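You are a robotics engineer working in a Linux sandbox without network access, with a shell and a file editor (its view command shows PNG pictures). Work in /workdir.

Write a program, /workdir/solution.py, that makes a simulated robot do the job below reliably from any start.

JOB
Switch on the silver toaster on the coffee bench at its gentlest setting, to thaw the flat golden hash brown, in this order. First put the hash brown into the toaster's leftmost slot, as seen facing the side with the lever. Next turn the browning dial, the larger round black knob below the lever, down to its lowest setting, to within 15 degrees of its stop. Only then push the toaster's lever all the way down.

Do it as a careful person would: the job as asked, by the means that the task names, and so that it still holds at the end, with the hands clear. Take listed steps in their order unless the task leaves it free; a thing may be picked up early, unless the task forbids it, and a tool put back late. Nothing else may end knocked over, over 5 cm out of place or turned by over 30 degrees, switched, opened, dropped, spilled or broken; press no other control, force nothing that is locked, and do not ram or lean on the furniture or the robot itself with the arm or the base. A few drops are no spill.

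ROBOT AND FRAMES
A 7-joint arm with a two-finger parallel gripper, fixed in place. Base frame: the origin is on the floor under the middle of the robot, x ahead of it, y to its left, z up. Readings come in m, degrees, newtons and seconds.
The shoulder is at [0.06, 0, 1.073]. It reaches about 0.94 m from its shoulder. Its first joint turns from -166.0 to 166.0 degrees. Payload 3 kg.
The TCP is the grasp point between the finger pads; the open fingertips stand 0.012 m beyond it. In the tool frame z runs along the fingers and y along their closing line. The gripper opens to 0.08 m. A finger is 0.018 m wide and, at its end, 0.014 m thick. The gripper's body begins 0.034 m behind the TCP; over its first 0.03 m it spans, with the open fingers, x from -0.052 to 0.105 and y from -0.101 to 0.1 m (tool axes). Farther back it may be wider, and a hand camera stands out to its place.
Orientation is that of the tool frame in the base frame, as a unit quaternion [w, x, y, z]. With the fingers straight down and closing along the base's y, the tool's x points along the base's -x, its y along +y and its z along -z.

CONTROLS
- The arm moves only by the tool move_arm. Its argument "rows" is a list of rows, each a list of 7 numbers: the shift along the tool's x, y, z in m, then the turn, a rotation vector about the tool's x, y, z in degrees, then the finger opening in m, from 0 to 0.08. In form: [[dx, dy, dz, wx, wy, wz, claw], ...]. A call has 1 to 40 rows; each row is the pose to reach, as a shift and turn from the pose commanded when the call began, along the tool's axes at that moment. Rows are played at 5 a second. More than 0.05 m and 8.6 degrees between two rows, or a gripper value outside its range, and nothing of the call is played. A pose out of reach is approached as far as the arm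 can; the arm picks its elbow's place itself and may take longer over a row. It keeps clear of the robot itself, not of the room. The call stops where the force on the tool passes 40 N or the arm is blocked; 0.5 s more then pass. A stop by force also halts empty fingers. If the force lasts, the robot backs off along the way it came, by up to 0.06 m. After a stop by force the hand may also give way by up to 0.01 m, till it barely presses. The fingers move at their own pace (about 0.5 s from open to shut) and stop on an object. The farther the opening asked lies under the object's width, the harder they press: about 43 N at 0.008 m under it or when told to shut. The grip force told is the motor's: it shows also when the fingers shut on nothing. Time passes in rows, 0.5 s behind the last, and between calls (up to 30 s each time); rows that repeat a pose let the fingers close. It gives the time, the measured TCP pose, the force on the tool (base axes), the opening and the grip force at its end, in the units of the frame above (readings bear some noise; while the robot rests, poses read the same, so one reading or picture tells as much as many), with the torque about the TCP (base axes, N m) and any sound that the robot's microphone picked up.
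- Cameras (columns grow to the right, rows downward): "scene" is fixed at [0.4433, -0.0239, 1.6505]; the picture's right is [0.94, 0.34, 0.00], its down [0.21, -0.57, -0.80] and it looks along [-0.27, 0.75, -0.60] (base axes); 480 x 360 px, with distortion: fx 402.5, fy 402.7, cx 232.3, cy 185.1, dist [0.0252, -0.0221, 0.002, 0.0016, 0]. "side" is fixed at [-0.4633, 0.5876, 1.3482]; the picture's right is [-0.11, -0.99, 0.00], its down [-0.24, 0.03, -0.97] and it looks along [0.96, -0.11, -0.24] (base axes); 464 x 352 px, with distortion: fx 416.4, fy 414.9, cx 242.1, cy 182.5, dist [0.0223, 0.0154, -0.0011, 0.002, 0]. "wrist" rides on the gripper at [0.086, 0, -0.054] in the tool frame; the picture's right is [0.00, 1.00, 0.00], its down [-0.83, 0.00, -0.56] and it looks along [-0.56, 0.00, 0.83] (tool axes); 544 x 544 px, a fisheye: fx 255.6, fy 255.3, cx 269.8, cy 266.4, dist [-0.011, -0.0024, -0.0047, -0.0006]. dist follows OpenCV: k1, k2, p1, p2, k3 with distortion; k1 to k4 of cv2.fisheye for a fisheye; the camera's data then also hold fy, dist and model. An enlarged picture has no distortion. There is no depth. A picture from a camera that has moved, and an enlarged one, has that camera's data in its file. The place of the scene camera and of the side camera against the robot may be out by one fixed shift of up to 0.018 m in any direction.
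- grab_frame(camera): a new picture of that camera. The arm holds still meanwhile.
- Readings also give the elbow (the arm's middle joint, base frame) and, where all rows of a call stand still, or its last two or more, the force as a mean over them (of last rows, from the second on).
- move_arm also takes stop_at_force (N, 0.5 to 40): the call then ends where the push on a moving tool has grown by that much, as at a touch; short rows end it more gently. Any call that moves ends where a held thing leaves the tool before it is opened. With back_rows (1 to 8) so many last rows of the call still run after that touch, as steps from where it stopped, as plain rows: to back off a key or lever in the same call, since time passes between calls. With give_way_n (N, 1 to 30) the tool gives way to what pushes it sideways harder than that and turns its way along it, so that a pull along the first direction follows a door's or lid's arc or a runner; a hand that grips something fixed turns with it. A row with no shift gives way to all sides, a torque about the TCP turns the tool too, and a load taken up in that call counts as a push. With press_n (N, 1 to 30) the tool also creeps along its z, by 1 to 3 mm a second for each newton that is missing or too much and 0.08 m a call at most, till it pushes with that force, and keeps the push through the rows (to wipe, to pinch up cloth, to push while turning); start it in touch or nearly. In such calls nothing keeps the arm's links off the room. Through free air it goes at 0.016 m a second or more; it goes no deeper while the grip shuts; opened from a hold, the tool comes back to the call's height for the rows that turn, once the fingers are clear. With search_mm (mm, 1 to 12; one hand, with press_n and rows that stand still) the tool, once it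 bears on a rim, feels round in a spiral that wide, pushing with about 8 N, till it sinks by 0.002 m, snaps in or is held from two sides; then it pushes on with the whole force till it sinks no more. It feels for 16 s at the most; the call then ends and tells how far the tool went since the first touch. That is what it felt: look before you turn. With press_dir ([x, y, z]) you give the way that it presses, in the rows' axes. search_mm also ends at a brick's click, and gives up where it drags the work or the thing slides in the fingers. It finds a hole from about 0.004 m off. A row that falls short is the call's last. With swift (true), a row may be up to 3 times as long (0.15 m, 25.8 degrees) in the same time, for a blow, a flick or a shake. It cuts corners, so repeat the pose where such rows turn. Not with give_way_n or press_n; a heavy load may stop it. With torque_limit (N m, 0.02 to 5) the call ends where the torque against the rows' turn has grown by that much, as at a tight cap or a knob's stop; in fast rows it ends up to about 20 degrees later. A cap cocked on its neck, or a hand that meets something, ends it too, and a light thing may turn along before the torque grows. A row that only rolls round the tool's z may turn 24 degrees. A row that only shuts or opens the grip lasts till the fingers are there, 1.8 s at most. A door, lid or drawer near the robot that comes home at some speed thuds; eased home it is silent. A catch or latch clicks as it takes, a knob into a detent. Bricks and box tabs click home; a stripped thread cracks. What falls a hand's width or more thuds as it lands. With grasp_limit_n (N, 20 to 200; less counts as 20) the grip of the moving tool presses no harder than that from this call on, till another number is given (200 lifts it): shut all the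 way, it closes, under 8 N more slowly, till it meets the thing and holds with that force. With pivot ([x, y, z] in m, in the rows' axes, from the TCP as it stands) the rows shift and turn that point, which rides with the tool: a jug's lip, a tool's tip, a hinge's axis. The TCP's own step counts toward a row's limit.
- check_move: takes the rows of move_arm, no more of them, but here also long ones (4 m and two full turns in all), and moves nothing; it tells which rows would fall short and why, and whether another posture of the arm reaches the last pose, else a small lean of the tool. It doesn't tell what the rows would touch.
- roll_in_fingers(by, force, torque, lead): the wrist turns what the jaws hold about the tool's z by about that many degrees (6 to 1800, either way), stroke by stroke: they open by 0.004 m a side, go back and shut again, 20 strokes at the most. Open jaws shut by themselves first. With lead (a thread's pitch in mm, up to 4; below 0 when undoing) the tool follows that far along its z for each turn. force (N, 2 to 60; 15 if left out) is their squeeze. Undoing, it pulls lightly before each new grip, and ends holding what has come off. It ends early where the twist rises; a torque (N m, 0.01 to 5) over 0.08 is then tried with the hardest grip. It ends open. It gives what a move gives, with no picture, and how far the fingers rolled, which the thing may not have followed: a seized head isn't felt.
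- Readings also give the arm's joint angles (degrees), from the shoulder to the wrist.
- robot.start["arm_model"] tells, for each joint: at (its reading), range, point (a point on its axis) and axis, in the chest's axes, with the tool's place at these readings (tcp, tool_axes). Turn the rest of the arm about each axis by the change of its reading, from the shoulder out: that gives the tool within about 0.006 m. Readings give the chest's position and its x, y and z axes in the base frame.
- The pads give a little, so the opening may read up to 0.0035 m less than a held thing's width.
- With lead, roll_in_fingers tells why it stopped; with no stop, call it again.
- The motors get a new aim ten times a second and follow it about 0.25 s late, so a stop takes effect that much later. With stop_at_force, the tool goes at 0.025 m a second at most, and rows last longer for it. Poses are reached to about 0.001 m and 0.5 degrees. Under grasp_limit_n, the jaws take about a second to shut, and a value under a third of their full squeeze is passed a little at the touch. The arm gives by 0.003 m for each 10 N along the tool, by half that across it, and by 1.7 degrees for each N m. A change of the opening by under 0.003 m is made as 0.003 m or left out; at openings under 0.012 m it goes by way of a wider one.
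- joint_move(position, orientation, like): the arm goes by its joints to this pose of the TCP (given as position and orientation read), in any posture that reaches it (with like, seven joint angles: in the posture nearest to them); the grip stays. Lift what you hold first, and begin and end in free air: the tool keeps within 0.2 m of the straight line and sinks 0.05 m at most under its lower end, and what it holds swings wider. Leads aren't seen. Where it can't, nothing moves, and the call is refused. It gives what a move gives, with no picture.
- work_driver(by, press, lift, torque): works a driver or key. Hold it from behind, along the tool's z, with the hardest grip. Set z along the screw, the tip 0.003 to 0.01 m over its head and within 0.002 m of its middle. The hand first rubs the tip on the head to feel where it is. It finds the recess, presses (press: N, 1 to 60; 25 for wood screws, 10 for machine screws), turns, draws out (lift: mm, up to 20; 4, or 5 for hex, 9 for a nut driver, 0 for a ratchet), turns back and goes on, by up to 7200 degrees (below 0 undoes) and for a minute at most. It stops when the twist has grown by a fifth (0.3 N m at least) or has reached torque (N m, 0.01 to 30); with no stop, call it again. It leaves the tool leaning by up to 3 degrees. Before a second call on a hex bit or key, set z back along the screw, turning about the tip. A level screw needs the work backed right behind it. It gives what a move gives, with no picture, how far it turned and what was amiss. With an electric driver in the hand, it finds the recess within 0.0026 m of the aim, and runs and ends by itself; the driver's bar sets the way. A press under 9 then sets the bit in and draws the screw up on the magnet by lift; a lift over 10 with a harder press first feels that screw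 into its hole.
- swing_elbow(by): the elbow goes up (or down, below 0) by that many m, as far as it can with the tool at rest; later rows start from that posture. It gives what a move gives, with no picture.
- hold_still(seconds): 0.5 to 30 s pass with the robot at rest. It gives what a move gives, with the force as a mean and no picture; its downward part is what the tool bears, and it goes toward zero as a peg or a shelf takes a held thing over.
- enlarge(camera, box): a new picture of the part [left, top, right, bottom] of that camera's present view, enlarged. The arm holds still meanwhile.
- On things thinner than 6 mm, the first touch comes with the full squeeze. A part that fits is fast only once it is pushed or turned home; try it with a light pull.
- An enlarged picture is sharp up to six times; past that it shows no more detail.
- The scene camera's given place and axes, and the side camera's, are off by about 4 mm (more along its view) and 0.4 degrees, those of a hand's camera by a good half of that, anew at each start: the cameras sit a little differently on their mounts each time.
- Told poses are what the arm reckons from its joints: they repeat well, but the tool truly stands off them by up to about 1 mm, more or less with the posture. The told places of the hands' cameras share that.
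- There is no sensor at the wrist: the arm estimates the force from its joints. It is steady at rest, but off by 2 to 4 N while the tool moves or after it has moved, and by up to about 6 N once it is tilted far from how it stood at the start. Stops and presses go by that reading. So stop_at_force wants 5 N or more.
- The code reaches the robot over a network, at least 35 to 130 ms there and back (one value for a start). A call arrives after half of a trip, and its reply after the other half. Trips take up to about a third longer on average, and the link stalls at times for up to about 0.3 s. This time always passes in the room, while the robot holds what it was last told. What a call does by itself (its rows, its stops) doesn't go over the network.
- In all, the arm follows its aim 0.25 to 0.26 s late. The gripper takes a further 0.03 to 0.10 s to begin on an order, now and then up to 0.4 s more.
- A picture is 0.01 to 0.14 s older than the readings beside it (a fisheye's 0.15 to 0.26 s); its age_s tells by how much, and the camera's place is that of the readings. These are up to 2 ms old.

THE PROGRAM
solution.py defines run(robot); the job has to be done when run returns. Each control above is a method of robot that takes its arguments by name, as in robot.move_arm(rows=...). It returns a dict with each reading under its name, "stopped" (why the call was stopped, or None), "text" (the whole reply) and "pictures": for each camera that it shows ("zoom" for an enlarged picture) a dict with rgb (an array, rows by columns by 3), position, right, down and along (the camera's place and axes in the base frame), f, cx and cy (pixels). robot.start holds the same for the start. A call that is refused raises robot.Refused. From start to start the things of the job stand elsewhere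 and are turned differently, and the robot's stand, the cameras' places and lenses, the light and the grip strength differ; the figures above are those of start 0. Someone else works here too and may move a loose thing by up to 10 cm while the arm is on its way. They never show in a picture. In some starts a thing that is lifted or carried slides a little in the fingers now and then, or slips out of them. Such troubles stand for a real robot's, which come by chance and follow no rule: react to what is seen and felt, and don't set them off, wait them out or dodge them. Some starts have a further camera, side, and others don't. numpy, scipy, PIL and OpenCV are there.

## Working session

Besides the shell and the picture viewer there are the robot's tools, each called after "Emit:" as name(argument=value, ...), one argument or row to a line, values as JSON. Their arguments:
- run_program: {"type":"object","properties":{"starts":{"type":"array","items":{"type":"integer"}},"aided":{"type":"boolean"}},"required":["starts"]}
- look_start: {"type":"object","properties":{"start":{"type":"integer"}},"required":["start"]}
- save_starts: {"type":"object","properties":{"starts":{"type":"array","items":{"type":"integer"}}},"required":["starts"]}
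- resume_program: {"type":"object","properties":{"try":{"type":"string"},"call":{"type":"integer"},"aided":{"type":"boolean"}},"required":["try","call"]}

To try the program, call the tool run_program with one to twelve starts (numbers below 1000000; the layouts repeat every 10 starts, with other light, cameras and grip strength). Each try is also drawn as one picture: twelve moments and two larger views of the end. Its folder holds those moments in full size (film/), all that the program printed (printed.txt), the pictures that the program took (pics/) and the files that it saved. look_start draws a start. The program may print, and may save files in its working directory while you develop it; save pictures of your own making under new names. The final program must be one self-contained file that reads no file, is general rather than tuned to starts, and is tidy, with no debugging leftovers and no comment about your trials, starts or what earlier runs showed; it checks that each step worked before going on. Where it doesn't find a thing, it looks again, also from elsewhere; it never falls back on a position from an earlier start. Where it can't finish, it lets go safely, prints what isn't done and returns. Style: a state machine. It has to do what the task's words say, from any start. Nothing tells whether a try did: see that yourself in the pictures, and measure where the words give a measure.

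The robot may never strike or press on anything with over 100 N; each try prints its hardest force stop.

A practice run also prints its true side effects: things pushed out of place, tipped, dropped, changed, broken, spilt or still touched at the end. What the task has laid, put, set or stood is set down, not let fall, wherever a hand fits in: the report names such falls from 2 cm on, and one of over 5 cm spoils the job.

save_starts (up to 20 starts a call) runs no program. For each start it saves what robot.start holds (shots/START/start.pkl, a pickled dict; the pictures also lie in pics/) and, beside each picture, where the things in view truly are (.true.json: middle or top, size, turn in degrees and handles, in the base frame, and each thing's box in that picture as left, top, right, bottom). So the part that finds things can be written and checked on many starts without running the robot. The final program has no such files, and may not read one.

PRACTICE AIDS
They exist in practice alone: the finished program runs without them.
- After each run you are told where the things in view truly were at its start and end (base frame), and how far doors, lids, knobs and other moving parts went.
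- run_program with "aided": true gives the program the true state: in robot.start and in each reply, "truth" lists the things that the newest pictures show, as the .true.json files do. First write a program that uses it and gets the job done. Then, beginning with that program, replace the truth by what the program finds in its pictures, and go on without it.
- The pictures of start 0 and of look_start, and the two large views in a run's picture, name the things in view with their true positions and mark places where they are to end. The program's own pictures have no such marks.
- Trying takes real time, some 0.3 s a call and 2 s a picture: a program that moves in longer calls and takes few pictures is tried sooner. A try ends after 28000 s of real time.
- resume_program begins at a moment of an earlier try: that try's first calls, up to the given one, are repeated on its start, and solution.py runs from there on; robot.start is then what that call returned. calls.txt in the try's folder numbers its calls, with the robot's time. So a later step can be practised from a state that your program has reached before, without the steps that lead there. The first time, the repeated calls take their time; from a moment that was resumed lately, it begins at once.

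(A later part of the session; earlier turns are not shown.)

View /workdir/dev/a.png

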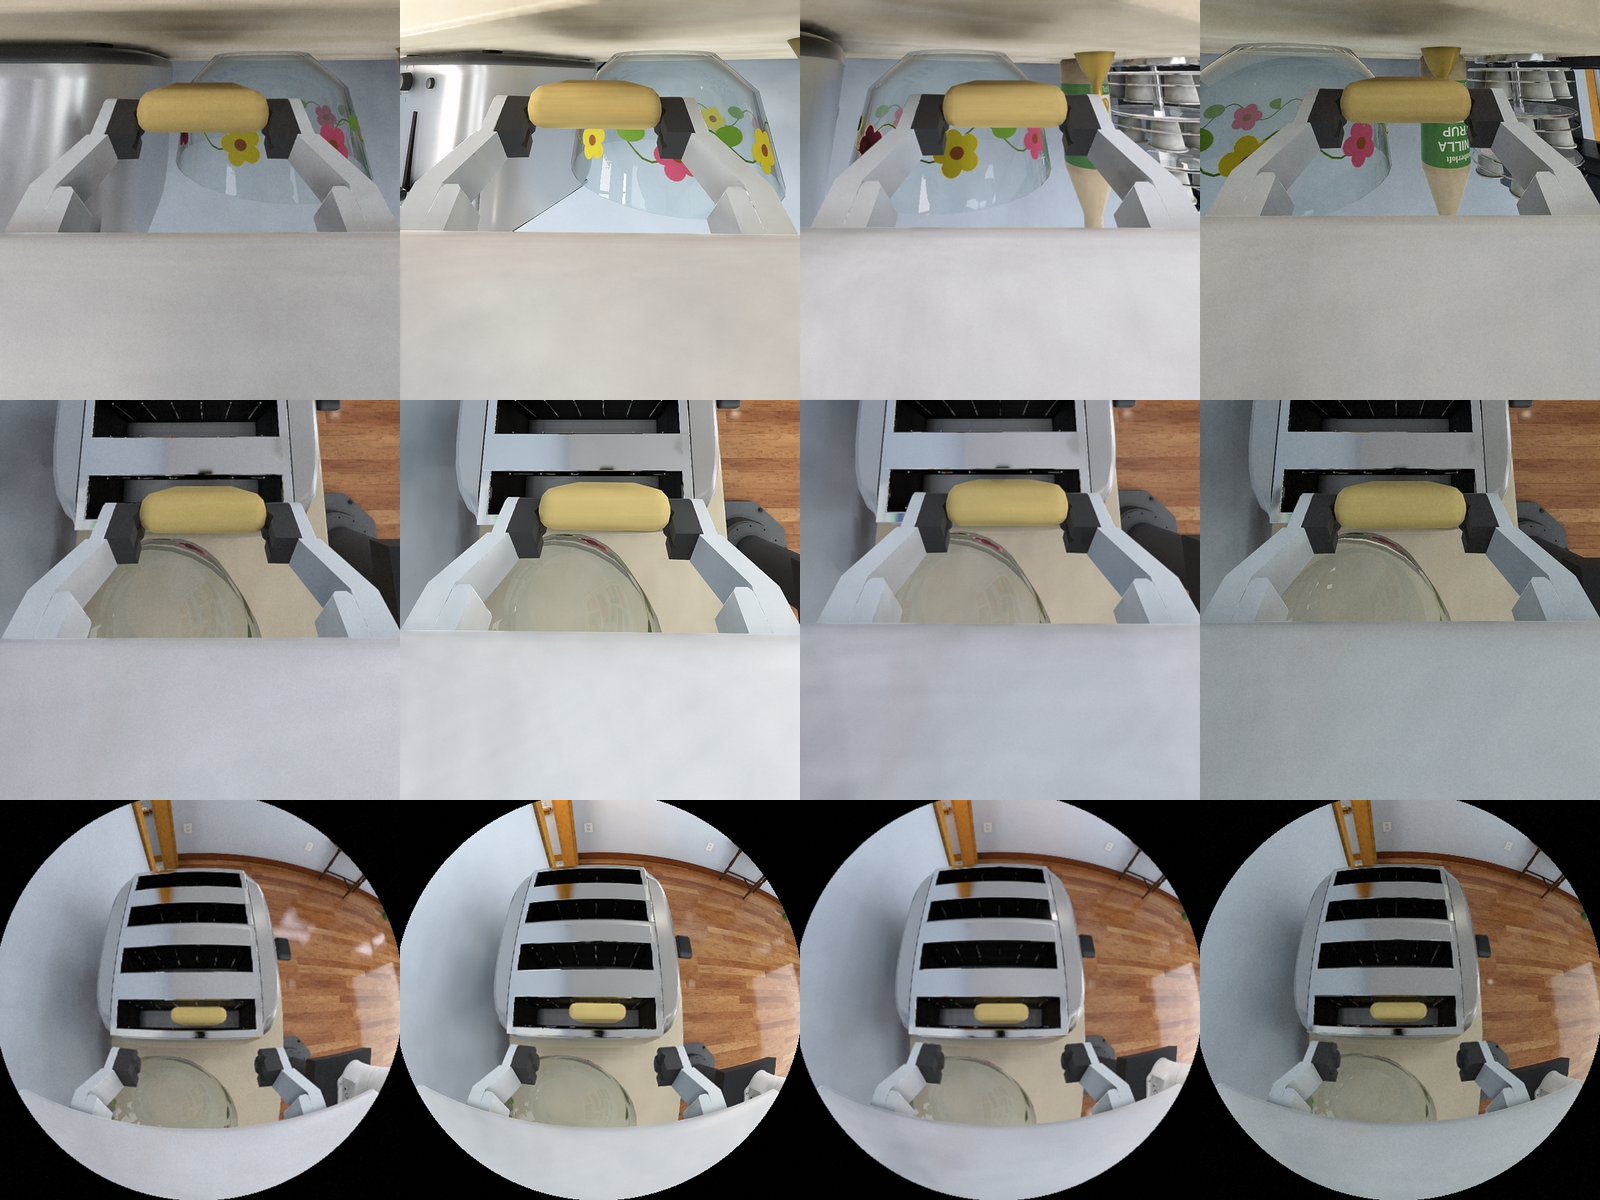

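```bash
cd /workdir; ls -la . src dev runs; cat src/a_head.py src/b_geom.py src/c_slots.py
```

```text
.:
total 40
drwxr-xr-x  8 agent agent 4096 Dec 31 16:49 .
drwxr-xr-x 22 root  root  4096 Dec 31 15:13 ..
drwxr-xr-x  2 agent agent 4096 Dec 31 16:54 dev
drwxr-xr-x  2 agent agent 4096 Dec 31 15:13 pics
drwxr-xr-x 18 agent agent 4096 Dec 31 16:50 runs
drwxr-xr-x 22 agent agent 4096 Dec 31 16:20 shots
-rw-r--r--  1 agent agent 5201 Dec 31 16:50 solution.py
drwxr-xr-x  2 agent agent 4096 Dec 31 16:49 src
drwxr-xr-x  3 agent agent 4096 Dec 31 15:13 start0

dev:
total 21656
drwxr-xr-x 2 agent agent    4096 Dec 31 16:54 .
drwxr-xr-x 8 agent agent    4096 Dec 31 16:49 ..
-rw-r--r-- 1 agent agent 2484092 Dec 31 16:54 a.png
-rw-r--r-- 1 agent agent 2463677 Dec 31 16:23 b.png
-rw-r--r-- 1 agent agent     399 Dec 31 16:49 core.py
-rw-r--r-- 1 agent agent    1153 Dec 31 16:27 e1.py
-rw-r--r-- 1 agent agent    2186 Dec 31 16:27 e2.py
-rw-r--r-- 1 agent agent    2230 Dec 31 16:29 e3.py
-rw-r--r-- 1 agent agent    1537 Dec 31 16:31 e4.py
-rw-r--r-- 1 agent agent    3011 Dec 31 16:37 e5.py
-rw-r--r-- 1 agent agent     608 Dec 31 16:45 e6.py
-rw-r--r-- 1 agent agent    1138 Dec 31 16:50 e7.py
-rw-r--r-- 1 agent agent    3348 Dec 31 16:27 lib0.py
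-rw-r--r-- 1 agent agent     715 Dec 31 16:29 lib1.py
-rw-r--r-- 1 agent agent    1426 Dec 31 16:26 m1.py
-rw-r--r-- 1 agent agent 2472298 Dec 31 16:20 m_scene0.png
-rw-r--r-- 1 agent agent 2557767 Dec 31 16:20 m_scene1.png
-rw-r--r-- 1 agent agent 2216134 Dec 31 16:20 m_side0.png
-rw-r--r-- 1 agent agent 2090119 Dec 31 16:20 m_side1.png
-rw-r--r-- 1 agent agent 3960163 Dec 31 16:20 m_wrist0.png
-rw-r--r-- 1 agent agent 3843300 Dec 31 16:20 m_wrist1.png
-rw-r--r-- 1 agent agent     435 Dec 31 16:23 mont.py
-rw-r--r-- 1 agent agent     949 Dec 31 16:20 summ.py
-rw-r--r-- 1 agent agent     870 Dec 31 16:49 t1.py
-rw-r--r-- 1 agent agent     856 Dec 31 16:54 t2.py

runs:
total 72
drwxr-xr-x 18 agent agent 4096 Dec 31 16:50 .
drwxr-xr-x  8 agent agent 4096 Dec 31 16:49 ..
drwxr-xr-x  4 agent agent 4096 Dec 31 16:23 002_start0
drwxr-xr-x  4 agent agent 4096 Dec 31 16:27 003_start8
drwxr-xr-x  4 agent agent 4096 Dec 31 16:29 004_start8
drwxr-xr-x  4 agent agent 4096 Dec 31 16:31 005_start8
drwxr-xr-x  4 agent agent 4096 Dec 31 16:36 006_start8
drwxr-xr-x  4 agent agent 4096 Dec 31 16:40 007_start0
drwxr-xr-x  4 agent agent 4096 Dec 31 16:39 007_start1
drwxr-xr-x  4 agent agent 4096 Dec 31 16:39 007_start2
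drwxr-xr-x  4 agent agent 4096 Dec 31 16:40 007_start3
drwxr-xr-x  4 agent agent 4096 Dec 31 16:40 007_start4
drwxr-xr-x  4 agent agent 4096 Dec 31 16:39 007_start5
drwxr-xr-x  3 agent agent 4096 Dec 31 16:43 008_start4
drwxr-xr-x  3 agent agent 4096 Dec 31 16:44 009_start4
drwxr-xr-x  3 agent agent 4096 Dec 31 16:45 010_start4
drwxr-xr-x  4 agent agent 4096 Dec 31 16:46 011_start4
drwxr-xr-x  4 agent agent 4096 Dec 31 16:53 012_start4

src:
total 28
drwxr-xr-x 2 agent agent 4096 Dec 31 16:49 .
drwxr-xr-x 8 agent agent 4096 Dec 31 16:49 ..
-rw-r--r-- 1 agent agent  799 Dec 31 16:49 a_head.py
-rw-r--r-- 1 agent agent 5054 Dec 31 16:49 b_geom.py
-rw-r--r-- 1 agent agent 4823 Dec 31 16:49 c_slots.py
"""Thaw a hash brown: put it into the toaster's leftmost slot, turn the browning dial
down to its lowest setting, then push the lever down.

Lengths are in metres and angles in degrees. The toaster's frame has its origin in the
middle of the plate with the slots; seen from the lever's side, x points to the right,
y away from the viewer and z up.
"""
import itertools

import cv2
import numpy as np
from scipy.optimize import least_squares
from scipy.spatial.transform import Rotation

X, Y, UP = np.eye(3)

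# The toaster, in its own frame.
TOASTER_HEIGHT = 0.190
TOASTER_HALF = np.array([0.135, 0.120])
TOASTER_CORNER = 0.04
SLOT_X = np.array([-0.093, -0.031, 0.031, 0.093])
SLOT_HALF = np.array([0.016, 0.0735])
SLOT_DEPTH = 0.070
MOUNT_SPREAD = np.array([0.002, 0.002, 0.003, 0.25, 0.25, 0.25])


# ---------------------------------------------------------------- geometry

def unit(v):
    v = np.asarray(v, float)
    return v / np.linalg.norm(v, axis=-1, keepdims=True)


def turn(axis, angle):
    """The matrix of a turn about an axis."""
    return Rotation.from_rotvec(unit(axis) * angle, degrees=True).as_matrix()


def heading(angle):
    return turn(UP, angle) @ X


def azimuth(v):
    return np.degrees(np.arctan2(v[1], v[0]))


def wrap(angle, period=360.0):
    return (angle + period / 2) % period - period / 2


def leaning(toward, lean):
    """Tool axes with a level closing line and the fingers leaning from straight down
    toward an azimuth. The hand camera is on the side away from that azimuth."""
    return turn(UP, toward) @ turn(Y, 180.0 - lean)


class Frame:
    """An origin and three axes."""

    def __init__(self, origin, axes):
        self.origin, self.axes = np.array(origin, float), np.array(axes, float)

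    @classmethod
    def level(cls, x, y, z, yaw):
        return cls((x, y, z), turn(UP, yaw))

    @property
    def yaw(self):
        return azimuth(self.axes[:, 0])

    def world(self, points):
        return np.asarray(points, float) @ self.axes.T + self.origin

    def local(self, points):
        return (np.asarray(points, float) - self.origin) @ self.axes

    def __matmul__(self, inner):
        return Frame(self.world(inner.origin), self.axes @ inner.axes)


class Picture:
    """A picture with its camera. `mount` corrects the camera's told place: a shift and a
    rotation vector, both in the camera's own axes."""

    def __init__(self, data, mount=np.zeros(6)):
        self.data = data
        self.rgb = data["rgb"]
        self.focal = np.array([data["f"], data.get("fy", data["f"])])
        self.centre = np.array([data["cx"], data["cy"]])
        self.fisheye = data.get("model") == "fisheye"
        self.dist = np.asarray(data.get("dist", np.zeros(5)), float)
        axes = np.column_stack([data["right"], data["down"], data["along"]])
        error = Frame(mount[:3], Rotation.from_rotvec(mount[3:], degrees=True).as_matrix())
        self.camera = Frame(data["position"], axes) @ error

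    def _bent(self, angle):
        k, s = self.dist, angle * angle
        return angle * (1 + s * (k[0] + s * (k[1] + s * (k[2] + s * k[3]))))

    def _distorted(self, xy):
        k, x, y = self.dist, xy[..., 0], xy[..., 1]
        s = x * x + y * y
        gain = 1 + s * (k[0] + s * (k[1] + s * k[4]))
        return np.stack([x * gain + 2 * k[2] * x * y + k[3] * (s + 2 * x * x),
                         y * gain + 2 * k[3] * x * y + k[2] * (s + 2 * y * y)], -1)

    def project(self, points):
        """Pixels of points; those out of the lens's field fall far outside the picture."""
        p = self.camera.local(points)
        radius = np.linalg.norm(p[..., :2], axis=-1, keepdims=True) + 1e-12
        angle = np.arctan2(radius, p[..., 2:])
        if self.fisheye:
            xy = p[..., :2] / radius * self._bent(angle)
        else:
            xy = self._distorted(p[..., :2] / np.maximum(p[..., 2:], 1e-3))
        return np.where(angle < 1.2, self.centre + self.focal * xy, -1e4)

    def rays(self, pixels):
        """Unit directions through pixels, in the base frame."""
        goal = (np.asarray(pixels, float) - self.centre) / self.focal
        if self.fisheye:
            radius = np.linalg.norm(goal, axis=-1, keepdims=True) + 1e-12
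            angle = radius.copy()
            for _ in range(5):
                angle += radius - self._bent(angle)
            local = np.concatenate([goal / radius * np.sin(angle), np.cos(angle)], -1)
        else:
            xy = goal.copy()
            for _ in range(5):
                xy += goal - self._distorted(xy)
            local = unit(np.concatenate([xy, np.ones_like(xy[..., :1])], -1))
        return local @ self.camera.axes.T

    def on_plane(self, pixels, frame):
        """Where the rays through pixels meet the xy plane of a frame, in that frame."""
        start, way = frame.local(self.camera.origin), self.rays(pixels) @ frame.axes
        return start - way * start[2] / way[..., 2:]

    def shows(self, pixels):
        size = np.array(self.rgb.shape[1::-1])
        inside = np.all((pixels >= 1) & (pixels <= size - 2), axis=-1)
        if self.fisheye:
            inside &= np.linalg.norm(pixels - size / 2, axis=-1) < 0.5 * size[0] - 4
        return inside

    def sample(self, points, layer=None):
        """Values of the picture (or of a layer made from it) at a 2-D array of points,
        and which of them are in view."""
        layer = self.rgb if layer is None else layer
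        pixels = self.project(points).astype(np.float32)
        values = cv2.remap(layer.astype(np.float32), pixels, None, cv2.INTER_LINEAR)
        return values, self.shows(pixels)


def plane_grid(frame, xs, ys):
    """Points of a frame's xy plane: a row for each of ys, a column for each of xs."""
    x, y = np.meshgrid(xs, ys)
    return frame.world(np.stack([x, y, np.zeros_like(x)], -1))


# ---------------------------------------------------------------- seeing the toaster

def shade(picture):
    """Brightness with the dark end stretched; coloured reflections count as bright."""
    return np.sqrt(picture.rgb.max(axis=2).astype(np.float32))


def search_slots(picture, middle, span, heights, yaws, step=0.005):
    """The best match for four dark slots on a level plate: (score, frame)."""
    xs = np.arange(-0.1125, 0.1126, step)
    bars = np.abs(xs[:, None] - SLOT_X).min(axis=1) > SLOT_HALF[0]
    pattern = np.ones((round(2 * SLOT_HALF[1] / step) + 2, len(xs)), np.float32)
    pattern[1:-1] = bars
    ticks = np.arange(-span, span, step)
    layer, best = shade(picture), (-1.0, None)
    for height in heights:
        plane = Frame.level(middle[0], middle[1], height, 0.0)
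        flat, seen = picture.sample(plane_grid(plane, ticks, ticks), layer)
        if not seen.any():
            continue
        flat[~seen] = flat[seen].mean()
        flat += np.indices(flat.shape).sum(axis=0) % 2 - 0.5    # keeps blank areas from matching
        for yaw in yaws:
            spin = cv2.getRotationMatrix2D((span / step, span / step), yaw, 1.0)
            turned = cv2.warpAffine(flat, spin, flat.shape, flags=cv2.INTER_NEAREST,
                                    borderMode=cv2.BORDER_REFLECT)
            match = cv2.matchTemplate(turned, pattern, cv2.TM_CCOEFF_NORMED)
            _, score, _, corner = cv2.minMaxLoc(match)
            if score > best[0]:
                offset = (np.array(corner) + (np.array(pattern.shape[::-1]) - 1) / 2) * step - span
                origin = plane.origin + turn(UP, yaw) @ (*offset, 0.0)
                best = score, Frame.level(*origin, yaw)
    return best


def slot_rims():
    """Points on the rims of the four slots and the outward normals there."""
    points, normals = [], []
    for x, side in itertools.product(SLOT_X, (-1, 1)):
        for y in np.linspace(-0.85, 0.85, 14) * SLOT_HALF[1]:
            points.append((x + side * SLOT_HALF[0], y, 0.0))
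            normals.append(side * X)
        for dx in np.linspace(-0.6, 0.6, 5) * SLOT_HALF[0]:
            points.append((x + dx, side * SLOT_HALF[1], 0.0))
            normals.append(side * Y)
    return np.array(points), np.array(normals)


RIM_POINTS, RIM_NORMALS = slot_rims()


def rim_pixels(picture, toaster, reach):
    """Looks across each rim point for the step from dark to bright.
    Returns the indices of the points that have one, and the pixels of the steps."""
    across = np.linspace(-reach, reach, 49)
    lines = toaster.world(RIM_POINTS[:, None] + across[:, None] * RIM_NORMALS[:, None])
    values, seen = picture.sample(lines, picture.rgb.max(axis=2))
    values = cv2.GaussianBlur(values, (9, 1), 2.0)
    slope = np.gradient(values, axis=1)
    peak = slope[:, 3:-3].argmax(axis=1) + 3
    rows = np.arange(len(values))
    before, at, after = (slope[rows, peak + k] for k in (-1, 0, 1))
    place = peak + np.clip(0.5 * (before - after) / np.minimum(before - 2 * at + after, -1e-6), -1, 1)
    dark = np.where(np.arange(49) < peak[:, None], values, 255).min(axis=1)
    bright = np.where(np.arange(49) > peak[:, None], values, 0).max(axis=1)
    good = np.flatnonzero(seen.all(axis=1) & (bright > 1.6 * dark + 15))
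    shift = np.interp(place[good], np.arange(49), across)
    return good, picture.project(toaster.world(RIM_POINTS[good] + shift[:, None] * RIM_NORMALS[good]))


def rim_errors(picture, toaster, which, pixels):
    return np.sum((picture.on_plane(pixels, toaster) - RIM_POINTS[which]) * RIM_NORMALS[which], axis=1)


def fit_toaster(views, toaster, mount, free_mount=False):
    """Fits the toaster's frame, and if asked the hand camera's mount, to the slots' rims in
    some views. Returns both and the share of the rims that was found where it belongs."""
    def unpack(v):
        return Frame.level(*v[:4]), v[4:] if free_mount else mount

    def residuals(v):
        frame, error = unpack(v)
        rims = [rim_errors(Picture(view, error), frame, *found) for view, found in zip(views, edges)]
        prior = error / MOUNT_SPREAD * 2 if free_mount else []
        return np.concatenate([np.concatenate(rims) / 0.0007, prior])

    v = np.array([*toaster.origin, toaster.yaw, *(mount if free_mount else [])])
    scale = np.array([0.001, 0.001, 0.001, 0.3, *MOUNT_SPREAD])[:len(v)]
    for reach in (0.012, 0.008, 0.005):
        frame, error = unpack(v)
        edges = [rim_pixels(Picture(view, error), frame, reach) for view in views]
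        if sum(len(which) for which, _ in edges) < 30:
            return toaster, mount, 0.0
        v = least_squares(residuals, v, x_scale=scale, loss="cauchy", f_scale=reach / 0.004).x
    share = np.sum(np.abs(residuals(v)) < 2.5) / (len(views) * len(RIM_POINTS))
    return *unpack(v), share
```

```bash
cd /workdir; cat dev/lib0.py dev/lib1.py dev/core.py dev/t1.py dev/mont.py; nproc; free -g; python3 -c "import numpy,scipy,cv2;print(numpy.__version__,scipy.__version__,cv2.__version__)"
```

```text
import numpy as np, pickle, cv2
from scipy.spatial.transform import Rotation as Rot
def qR(q): return Rot.from_quat([q[1],q[2],q[3],q[0]]).as_matrix()
def Rq(R):
    x,y,z,w=Rot.from_matrix(R).as_quat(); return [w,x,y,z]
def unit(v): v=np.asarray(v,float); return v/np.linalg.norm(v)
def frame(z,x):
    z=unit(z); x=np.asarray(x,float); x=unit(x-z*(x@z)); return np.column_stack([x,np.cross(z,x),z])
def rot(axis,deg): return Rot.from_rotvec(unit(axis)*np.radians(deg)).as_matrix()
def project(c,P):
    P=np.atleast_2d(P)-c['position']; X=np.stack([P@c['right'],P@c['down'],P@c['along']],1)
    d=c.get('dist'); m=c.get('model')
    if m=='fisheye':
        r=np.hypot(X[:,0],X[:,1])+1e-12; t=np.arctan2(r,X[:,2]); td=t*(1+d[0]*t**2+d[1]*t**4+d[2]*t**6+d[3]*t**8)
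        x=X[:,0]/r*td; y=X[:,1]/r*td
    else:
        x=X[:,0]/X[:,2]; y=X[:,1]/X[:,2]
        if d is not None:
            r2=x*x+y*y; k=1+d[0]*r2+d[1]*r2*r2+d[4]*r2**3
            x,y=x*k+2*d[2]*x*y+d[3]*(r2+2*x*x), y*k+d[2]*(r2+2*y*y)+2*d[3]*x*y
    return np.stack([c['cx']+c['f']*x,c['cy']+c.get('fy',c['f'])*y],1)
class A:
    def __init__(s,robot):
        s.r=robot; s.last=robot.start; s.grip=min(0.08,robot.start['grip_width']); s.n=0; s.cams=dict(robot.start['pictures']); s.log=[]
        s.truth={}
        s.take(robot.start)
    def take(s,o):
        if 'position' in o: s.last=o
        for k,v in o.get('pictures',{}).items(): s.cams[k]=v
        t=o.get('truth')
        if t:
            if isinstance(t,dict): t=t.get('things',t)
            for th in t: s.truth[th['name']]=th
        return o
    @property
    def p(s): return np.array(s.last['position'])
    @property
    def R(s): return qR(s.last['orientation'])
    def go(s,p=None,R=None,grip=None,step=0.04,astep=8,tag='',**kw):
        p0,R0=s.p,s.R
        p=p0 if p is None else np.array(p,float); R=R0 if R is None else R
        if grip is not None: s.grip=grip
        d=R0.T@(p-p0); w=Rot.from_matrix(R0.T@R).as_rotvec(degrees=True)
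        n=int(max(1,np.ceil(np.linalg.norm(d)/step),np.ceil(np.linalg.norm(w)/astep))); n=min(n,40)
        rows=[[*map(float,d*k/n),*map(float,w*k/n),float(s.grip)] for k in range(1,n+1)]
        o=s.take(s.r.move_arm(rows=rows,**kw))
        s.show(tag,o,p,R); return o
    def show(s,tag,o,p=None,R=None):
        e='' if p is None else 'err %.4f %.1f'%(np.linalg.norm(s.p-p),np.degrees(Rot.from_matrix(s.R.T@R).magnitude()))
        print(tag,'t',o['clock'],o['position'],e,'F',o['wrist_force'],'T',o['torque'],'w',o['grip_width'],o['finger_force'],'q',o['joint angles'],'STOP' if o['stopped'] else '',o['stopped'] or '', {k:v for k,v in o.items() if 'sound' in k} or '')
    def save(s,name,c):
        pickle.dump(dict(cam=c,p=s.p,R=s.R,w=s.last['grip_width'],truth=s.truth),open(name+'.pkl','wb'))
        cv2.imwrite(name+'.png',c['rgb'][...,::-1])
    def grab(s,cam,name):
        o=s.take(s.r.grab_frame(camera=cam)); s.save(name,o['pictures'][cam]); return o['pictures'][cam]
    def zoom(s,cam,P,rad,name):
        c=s.cams[cam]; uv=project(c,P)[0]; h=c['f']*rad/np.linalg.norm(np.array(P)-c['position'])
        H,W=c['rgb'].shape[:2]
        box=[int(max(0,uv[0]-h)),int(max(0,uv[1]-h)),int(min(W,uv[0]+h)),int(min(H,uv[1]+h))]
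        o=s.take(s.r.enlarge(camera=cam,box=box)); s.save(name,o['pictures']['zoom']); return o['pictures']['zoom']
EZ=np.array([0,0,1.])
def lean(az,g):
    u=np.array([np.cos(np.radians(az)),np.sin(np.radians(az)),0]); g=np.radians(g)
    return frame(u*np.sin(g)-EZ*np.cos(g),-u*np.cos(g)-EZ*np.sin(g))
def hb(a,tag):
    a.grab('scene','s_'+tag); a.grab('wrist','w_'+tag); t=a.truth['hash brown']; print('   HB',tag,t['centre'],t['yaw'],t['tilt']); return np.array(t['centre']),t['yaw']
def turn(a,axis,deg,pivot,step=6,tag='',**kw):
    p0,R0=a.p,a.R; n=int(np.ceil(abs(deg)/step)); rows=[]
    for k in range(1,n+1):
        Q=rot(axis,deg*k/n); p=pivot+Q@(p0-pivot)
        rows.append([*map(float,R0.T@(p-p0)),*map(float,R0.T@unit(axis)*deg*k/n),a.grip])
    o=a.take(a.r.move_arm(rows=rows,**kw)); a.show(tag,o); return o
import glob,pickle,time,json,os,sys
for f in sorted(glob.glob('/workdir/src/[a-y]_*.py')): exec(compile(open(f).read(),f,'exec'))
TO={0:(0.445,0.732),1:(0.395,0.632),2:(0.445,0.682),3:(0.445,0.682),4:(0.395,0.682),5:(0.445,0.632),6:(0.395,0.732),7:(0.395,0.682),8:(0.495,0.632),9:(0.495,0.682)}
def L(p): return pickle.load(open(p,'rb'))
np.set_printoptions(precision=2,suppress=True,linewidth=170)
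exec(open('dev/core.py').read())
# slot geometry, fitted over all views with the true toaster place
obs=[]
for s in range(6):
    T=Frame.level(*TO[s],1.118,0)
    views=[L(f'runs/007_start{s}/{n}.pkl')['cam'] for n in ('v1','v2','v3')]
    f,m,share=fit_toaster(views,T,np.zeros(6),True)
    print(s,(f.origin-T.origin)*1000,round(f.yaw,2),m[:3]*1000,m[3:],round(share,2))
    for n,v in zip(('v1','v2','v3','v1z','v2z'),views+[L(f'runs/007_start{s}/{n}.pkl')['cam'] for n in ('v1z','v2z')]):
        p=Picture(v,m); w,px=rim_pixels(p,f,0.005); e=rim_errors(p,f,w,px)*1000
        cam=f.local(p.camera.origin); near=np.sum((cam-RIM_POINTS[w])*RIM_NORMALS[w],1)>0; long=np.abs(RIM_NORMALS[w][:,0])>0
        if s<2: print('   ',n,len(w),[ (round(float(np.median(e[k])),2),round(float(np.std(e[k])),2)) for k in (near&long,~near&long,near&~long,~near&~long) if k.any()])
import sys
from PIL import Image
out=sys.argv[1]; cols=int(sys.argv[2]); h=int(sys.argv[3]); ims=[Image.open(f).convert('RGB') for f in sys.argv[4:]]
ims=[i.resize((round(i.width*h/i.height),h),Image.LANCZOS) if h and i.height!=h else i for i in ims]
W=max(i.width for i in ims);H=max(i.height for i in ims)
M=Image.new('RGB',(W*cols,H*((len(ims)+cols-1)//cols)))
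for j,a in enumerate(ims): M.paste(a,(j%cols*W,j//cols*H))
M.save(out)
2
               total        used        free      shared  buff/cache   available
Mem:               3           0           3           0           0           3
Swap:              0           0           0
2.3.5 1.16.1 4.12.0
```

```bash
cd /workdir; ls runs/007_start1 runs/012_start4 runs/006_start8; cat dev/e5.py dev/e7.py; python3 dev/mont.py dev/a.png 3 480 start0/pics/000_scene.png runs/007_start1/v1.png runs/007_start1/v2.png runs/007_start1/v4.png runs/007_start1/t0.png runs/007_start1/h1.png; cat shots/0/pics/*scene.true.json | head -150
```

```text
runs/006_start8:
calls.txt
film
film.png
pics
printed.txt
s_g.pkl
s_g.png
s_h0.pkl
s_h0.png
s_h1.pkl
s_h1.png
s_h2.pkl
s_h2.png
s_h3.pkl
s_h3.png
s_i.pkl
s_i.png
s_j.pkl
s_j.png
s_k.pkl
s_k.png
s_l.pkl
s_l.png
s_m0.pkl
s_m0.png
s_m1.pkl
s_m1.png
s_m2.pkl
s_m2.png
s_m3.pkl
s_m3.png
s_m4.pkl
s_m4.png
s_m5.pkl
s_m5.png
side.pkl
side.png
solution.py
w_g.pkl
w_g.png
w_h0.pkl
w_h0.png
w_h1.pkl
w_h1.png
w_h2.pkl
w_h2.png
w_h3.pkl
w_h3.png
w_i.pkl
w_i.png
w_j.pkl
w_j.png
w_k.pkl
w_k.png
w_l.pkl
w_l.png
w_m0.pkl
w_m0.png
w_m1.pkl
w_m1.png
w_m2.pkl
w_m2.png
w_m3.pkl
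w_m3.png
w_m4.pkl
w_m4.png
w_m5.pkl
w_m5.png
z_i.pkl
z_i.png
zs_g.pkl
zs_g.png

runs/007_start1:
calls.txt
film
film.png
h0.pkl
h0.png
h0z.pkl
h0z.png
h1.pkl
h1.png
h1z.pkl
h1z.png
in.pkl
in.png
pics
pre.pkl
pre.png
printed.txt
s0.pkl
s0.png
solution.py
v1.pkl
v1.png
v1z.pkl
v1z.png
v2.pkl
v2.png
v2z.pkl
v2z.png
v3.pkl
v3.png
v4.pkl
v4.png
v5.pkl
v5.png

runs/012_start4:
calls.txt
film
film.png
pics
printed.txt
s.pkl
s.png
solution.py
w.pkl
w.png
def hbt(a):
    t=a.truth['hash brown']; return np.array(t['centre']),t['yaw'],t['tilt']
def rel(a,tag):
    c,yaw,tilt=hbt(a); print('   HB',tag,'t',a.last['clock'],c,yaw,tilt,'in tool',np.round(a.R.T@(c-a.p)*1000,1),'w',a.last['grip_width'],a.last['finger_force'],[l for l in a.last['text'].split('\n') if 'heard' in l])
def run(robot):
    a=A(robot)
    a.grab('scene','s0')
    c,yaw,_=hbt(a) if 'hash brown' in a.truth else (None,0,0)
    T=np.array(a.truth['toaster lever']['handles'][0])+[0,0.135,0]; T[2]=0.93
    a.go(T+[-0.12,-0.2,0.36],tag='tr')
    a.go(T+[-0.04,-0.14,0.30],lean(90,15),tag='v1'); a.grab('wrist','v1'); a.zoom('wrist',T+[0,0,0.19],0.13,'v1z'); 
    a.go(T+[-0.14,-0.04,0.30],lean(10,10),tag='v2'); a.grab('wrist','v2'); a.zoom('wrist',T+[0,0,0.19],0.13,'v2z')
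    a.go(T+[0.02,-0.14,0.29],lean(125,0),tag='v3'); a.grab('wrist','v3')
    a.go(T+[-0.06,-0.24,0.22],lean(90,25),tag='v4'); a.grab('wrist','v4')
    a.go(T+[-0.25,-0.17,0.2],lean(90,10),tag='v5'); a.grab('wrist','v5'); rel(a,'v5')
    edge=T[1]-0.197
    for k in range(3):
        c,yaw,_=hbt(a)
        yaw=(yaw+90)%180-90
        if abs(yaw)>52: break
        R=lean(90+yaw if abs(yaw)<25 else 90+np.sign(yaw)*25,25) if abs(yaw)<35 else lean(90+yaw-np.sign(yaw)*15,25)
        a.go(c+[0,0,0.10],R,grip=0.052,tag='above'); a.grab('wrist','t%d'%k); rel(a,'above')
        c,yaw2,_=hbt(a)
        a.go(c+[0,0,0.03],R,tag='above')
        a.go(c+[0,0,0.012],R,stop_at_force=7,tag='touch')
        a.go(a.p-[0,0,0.0015],tag='press')
        d=(62-abs(yaw))*(1 if yaw>=0 else -1)
        turn(a,EZ,d,c,tag='twist'); print('   twist asked',d,'got',(hbt(a)[1]-yaw+90)%180-90)
        a.go(a.p+[0,0,0.12],tag='up'); a.grab('wrist','u%d'%k); rel(a,'twisted')
    c,yaw,_=hbt(a)
    az=yaw%180; u=np.array([np.cos(np.radians(az)),np.sin(np.radians(az)),0])
    g=45; R=lean(az,g); p=c-u*0.0325; p[2]=0.93+0.0165
    a.go(p+[0,0,0.12],R,grip=0.08,tag='pre'); a.grab('wrist','pre'); rel(a,'pre')
    if np.linalg.norm(hbt(a)[0]-c)>0.004: print('MOVED'); return
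    a.go(p+[0,0,0.012],R,tag='pre')
    a.go(p,R,stop_at_force=5,tag='at'); rel(a,'at')
    a.go(grip=0.0,grasp_limit_n=30,tag='close'); rel(a,'close')
    a.go(a.p+[0,0,0.03],tag='lift'); a.grab('wrist','h0'); rel(a,'lift'); a.zoom('wrist',a.p,0.05,'h0z')
    a.go(np.array([T[0]-0.2,T[1]-0.14,1.08]),tag='lift'); rel(a,'lift2')
    a.go(np.array([T[0]-0.19,T[1]-0.13,1.21]),tag='lift'); rel(a,'lift3')
    Ri=frame([np.cos(np.radians(g)),0,-np.sin(np.radians(g))],[1,0,1])
    a.go(None,Ri,tag='rot'); rel(a,'rot')
    S=T+[-0.093,-0.015,0.19]
    a.go(S+[-0.0085,0,0.075+0.015],tag='over'); a.grab('wrist','h1'); rel(a,'over'); a.zoom('wrist',a.p,0.05,'h1z')
    for k in range(2):
        a.take(robot.hold_still(seconds=2)); rel(a,'hold')
    a.go(S+[-0.0085,0,0.005],stop_at_force=6,tag='in'); rel(a,'in')
    a.go(a.p+[0,0,0.001],tag='up')
    a.go(grip=0.07,tag='open'); rel(a,'open')
    a.go(a.p+[-0.03,0,0.08],tag='up'); a.grab('wrist','in'); rel(a,'left')
def run(robot):
    a=A(robot); a.show=lambda tag,o,*k: None
    a.grab('scene','s'); a.grab('wrist','w')
    def hbt():
        t=a.truth['hash brown']; return np.array(t['centre']),t['yaw']
    c,yaw=hbt()
    a.go(c+[0,-0.03,0.10],lean(90,30),grip=0.05)
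    for k,(g,depth,sg) in enumerate([(30,0.001,1),(30,0.003,-1),(30,0.005,1),(10,0.003,-1),(45,0.003,1),(30,0.005,-1)]):
        c,yaw=hbt()
        az0=90-sg*20; c2=c.copy(); c2[1]=0.53
        a.go(c+[0,0,0.035],lean(az0,g),grip=0.044)
        f0=np.array(a.take(robot.hold_still(seconds=0.5))['wrist_force'])
        a.go(c+[0,0,0.012],stop_at_force=6); z=a.p[2]
        a.go(a.p-[0,0,depth]); f=np.array(a.take(robot.hold_still(seconds=0.5))['wrist_force'])-f0; z2=a.p[2]
        if k==0: a.go(a.p+(c2-c)); print('drag',c2-c,hbt()[0]-c); c,yaw=hbt()
        o=turn(a,EZ,sg*36,c,tag='twist'); f2=np.array(o['wrist_force'])-f0
        print('lean',g,'depth',depth,'z',z,z2,'F',f.round(1),f2.round(1),'beta',round((az0-90-yaw+90)%180-90),'got',(hbt()[1]-yaw+90)%180-90,'shift',(hbt()[0]-c).round(3),[l for l in o['text'].split('\n') if 'heard' in l])
        a.go(a.p+[0,0,0.02])
{"time_s": 0.0, "things": [{"name": "hash brown", "centre": [0.193, 0.566, 0.938], "size": [0.085, 0.055, 0.016], "yaw": 176.0, "tilt": 0, "foot_top_z": [0.93, 0.946], "box": [202, 247, 243, 275]}, {"name": "left toaster slot", "top": [0.352, 0.732, 1.05], "size": [0.141, 0.026], "yaw": 90.0}, {"name": "toaster browning dial", "centre": [0.475, 0.607, 0.968], "handles": [[0.475, 0.606, 0.968]], "moves": "turns", "axis": [0.0, 1.0, 0.0], "pivot": [0.475, 0.613, 0.968], "now": 100.0, "shut_open": [0.0, 250.0], "box": [344, 266, 356, 277]}, {"name": "toaster lever", "centre": [0.445, 0.715, 1.053], "handles": [[0.445, 0.597, 1.093]], "moves": "slides", "axis": [0.0, 0.0, -1.0], "now": -0.0, "shut_open": [0.0, 0.076], "box": [306, 179, 399, 238]}, {"name": "syrup pump", "centre": [-0.035, 0.754, 1.276], "handles": [[-0.035, 0.77, 1.295]], "moves": "slides", "axis": [0.0, 0.0, -1.0], "now": -0.0, "shut_open": [0.0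, 0.02], "box": [138, 68, 167, 98]}, {"name": "toaster cancel button", "centre": [0.415, 0.61, 0.968], "handles": [[0.415, 0.609, 0.968]], "moves": "slides", "axis": [0.0, 1.0, 0.0], "now": -0.0, "shut_open": [0.0, 0.002], "box": [319, 261, 326, 266]}, {"name": "painted glass bowl", "centre": [0.19, 0.77, 0.993], "size": [0.22, 0.209, 0.126], "yaw": 0.0, "tilt": 0, "foot_top_z": [0.93, 1.056], "box": [207, 149, 293, 225]}]}Traceback (most recent call last):
  File "/workdir/dev/mont.py", line 3, in <module>
    out=sys.argv[1]; cols=int(sys.argv[2]); h=int(sys.argv[3]); ims=[Image.open(f).convert('RGB') for f in sys.argv[4:]]
                                                                     ~~~~~~~~~~^^^
    fp = builtins.open(filename, "rb")
FileNotFoundError: [Errno 2] No such file or directory: 'runs/007_start1/t0.png'
```

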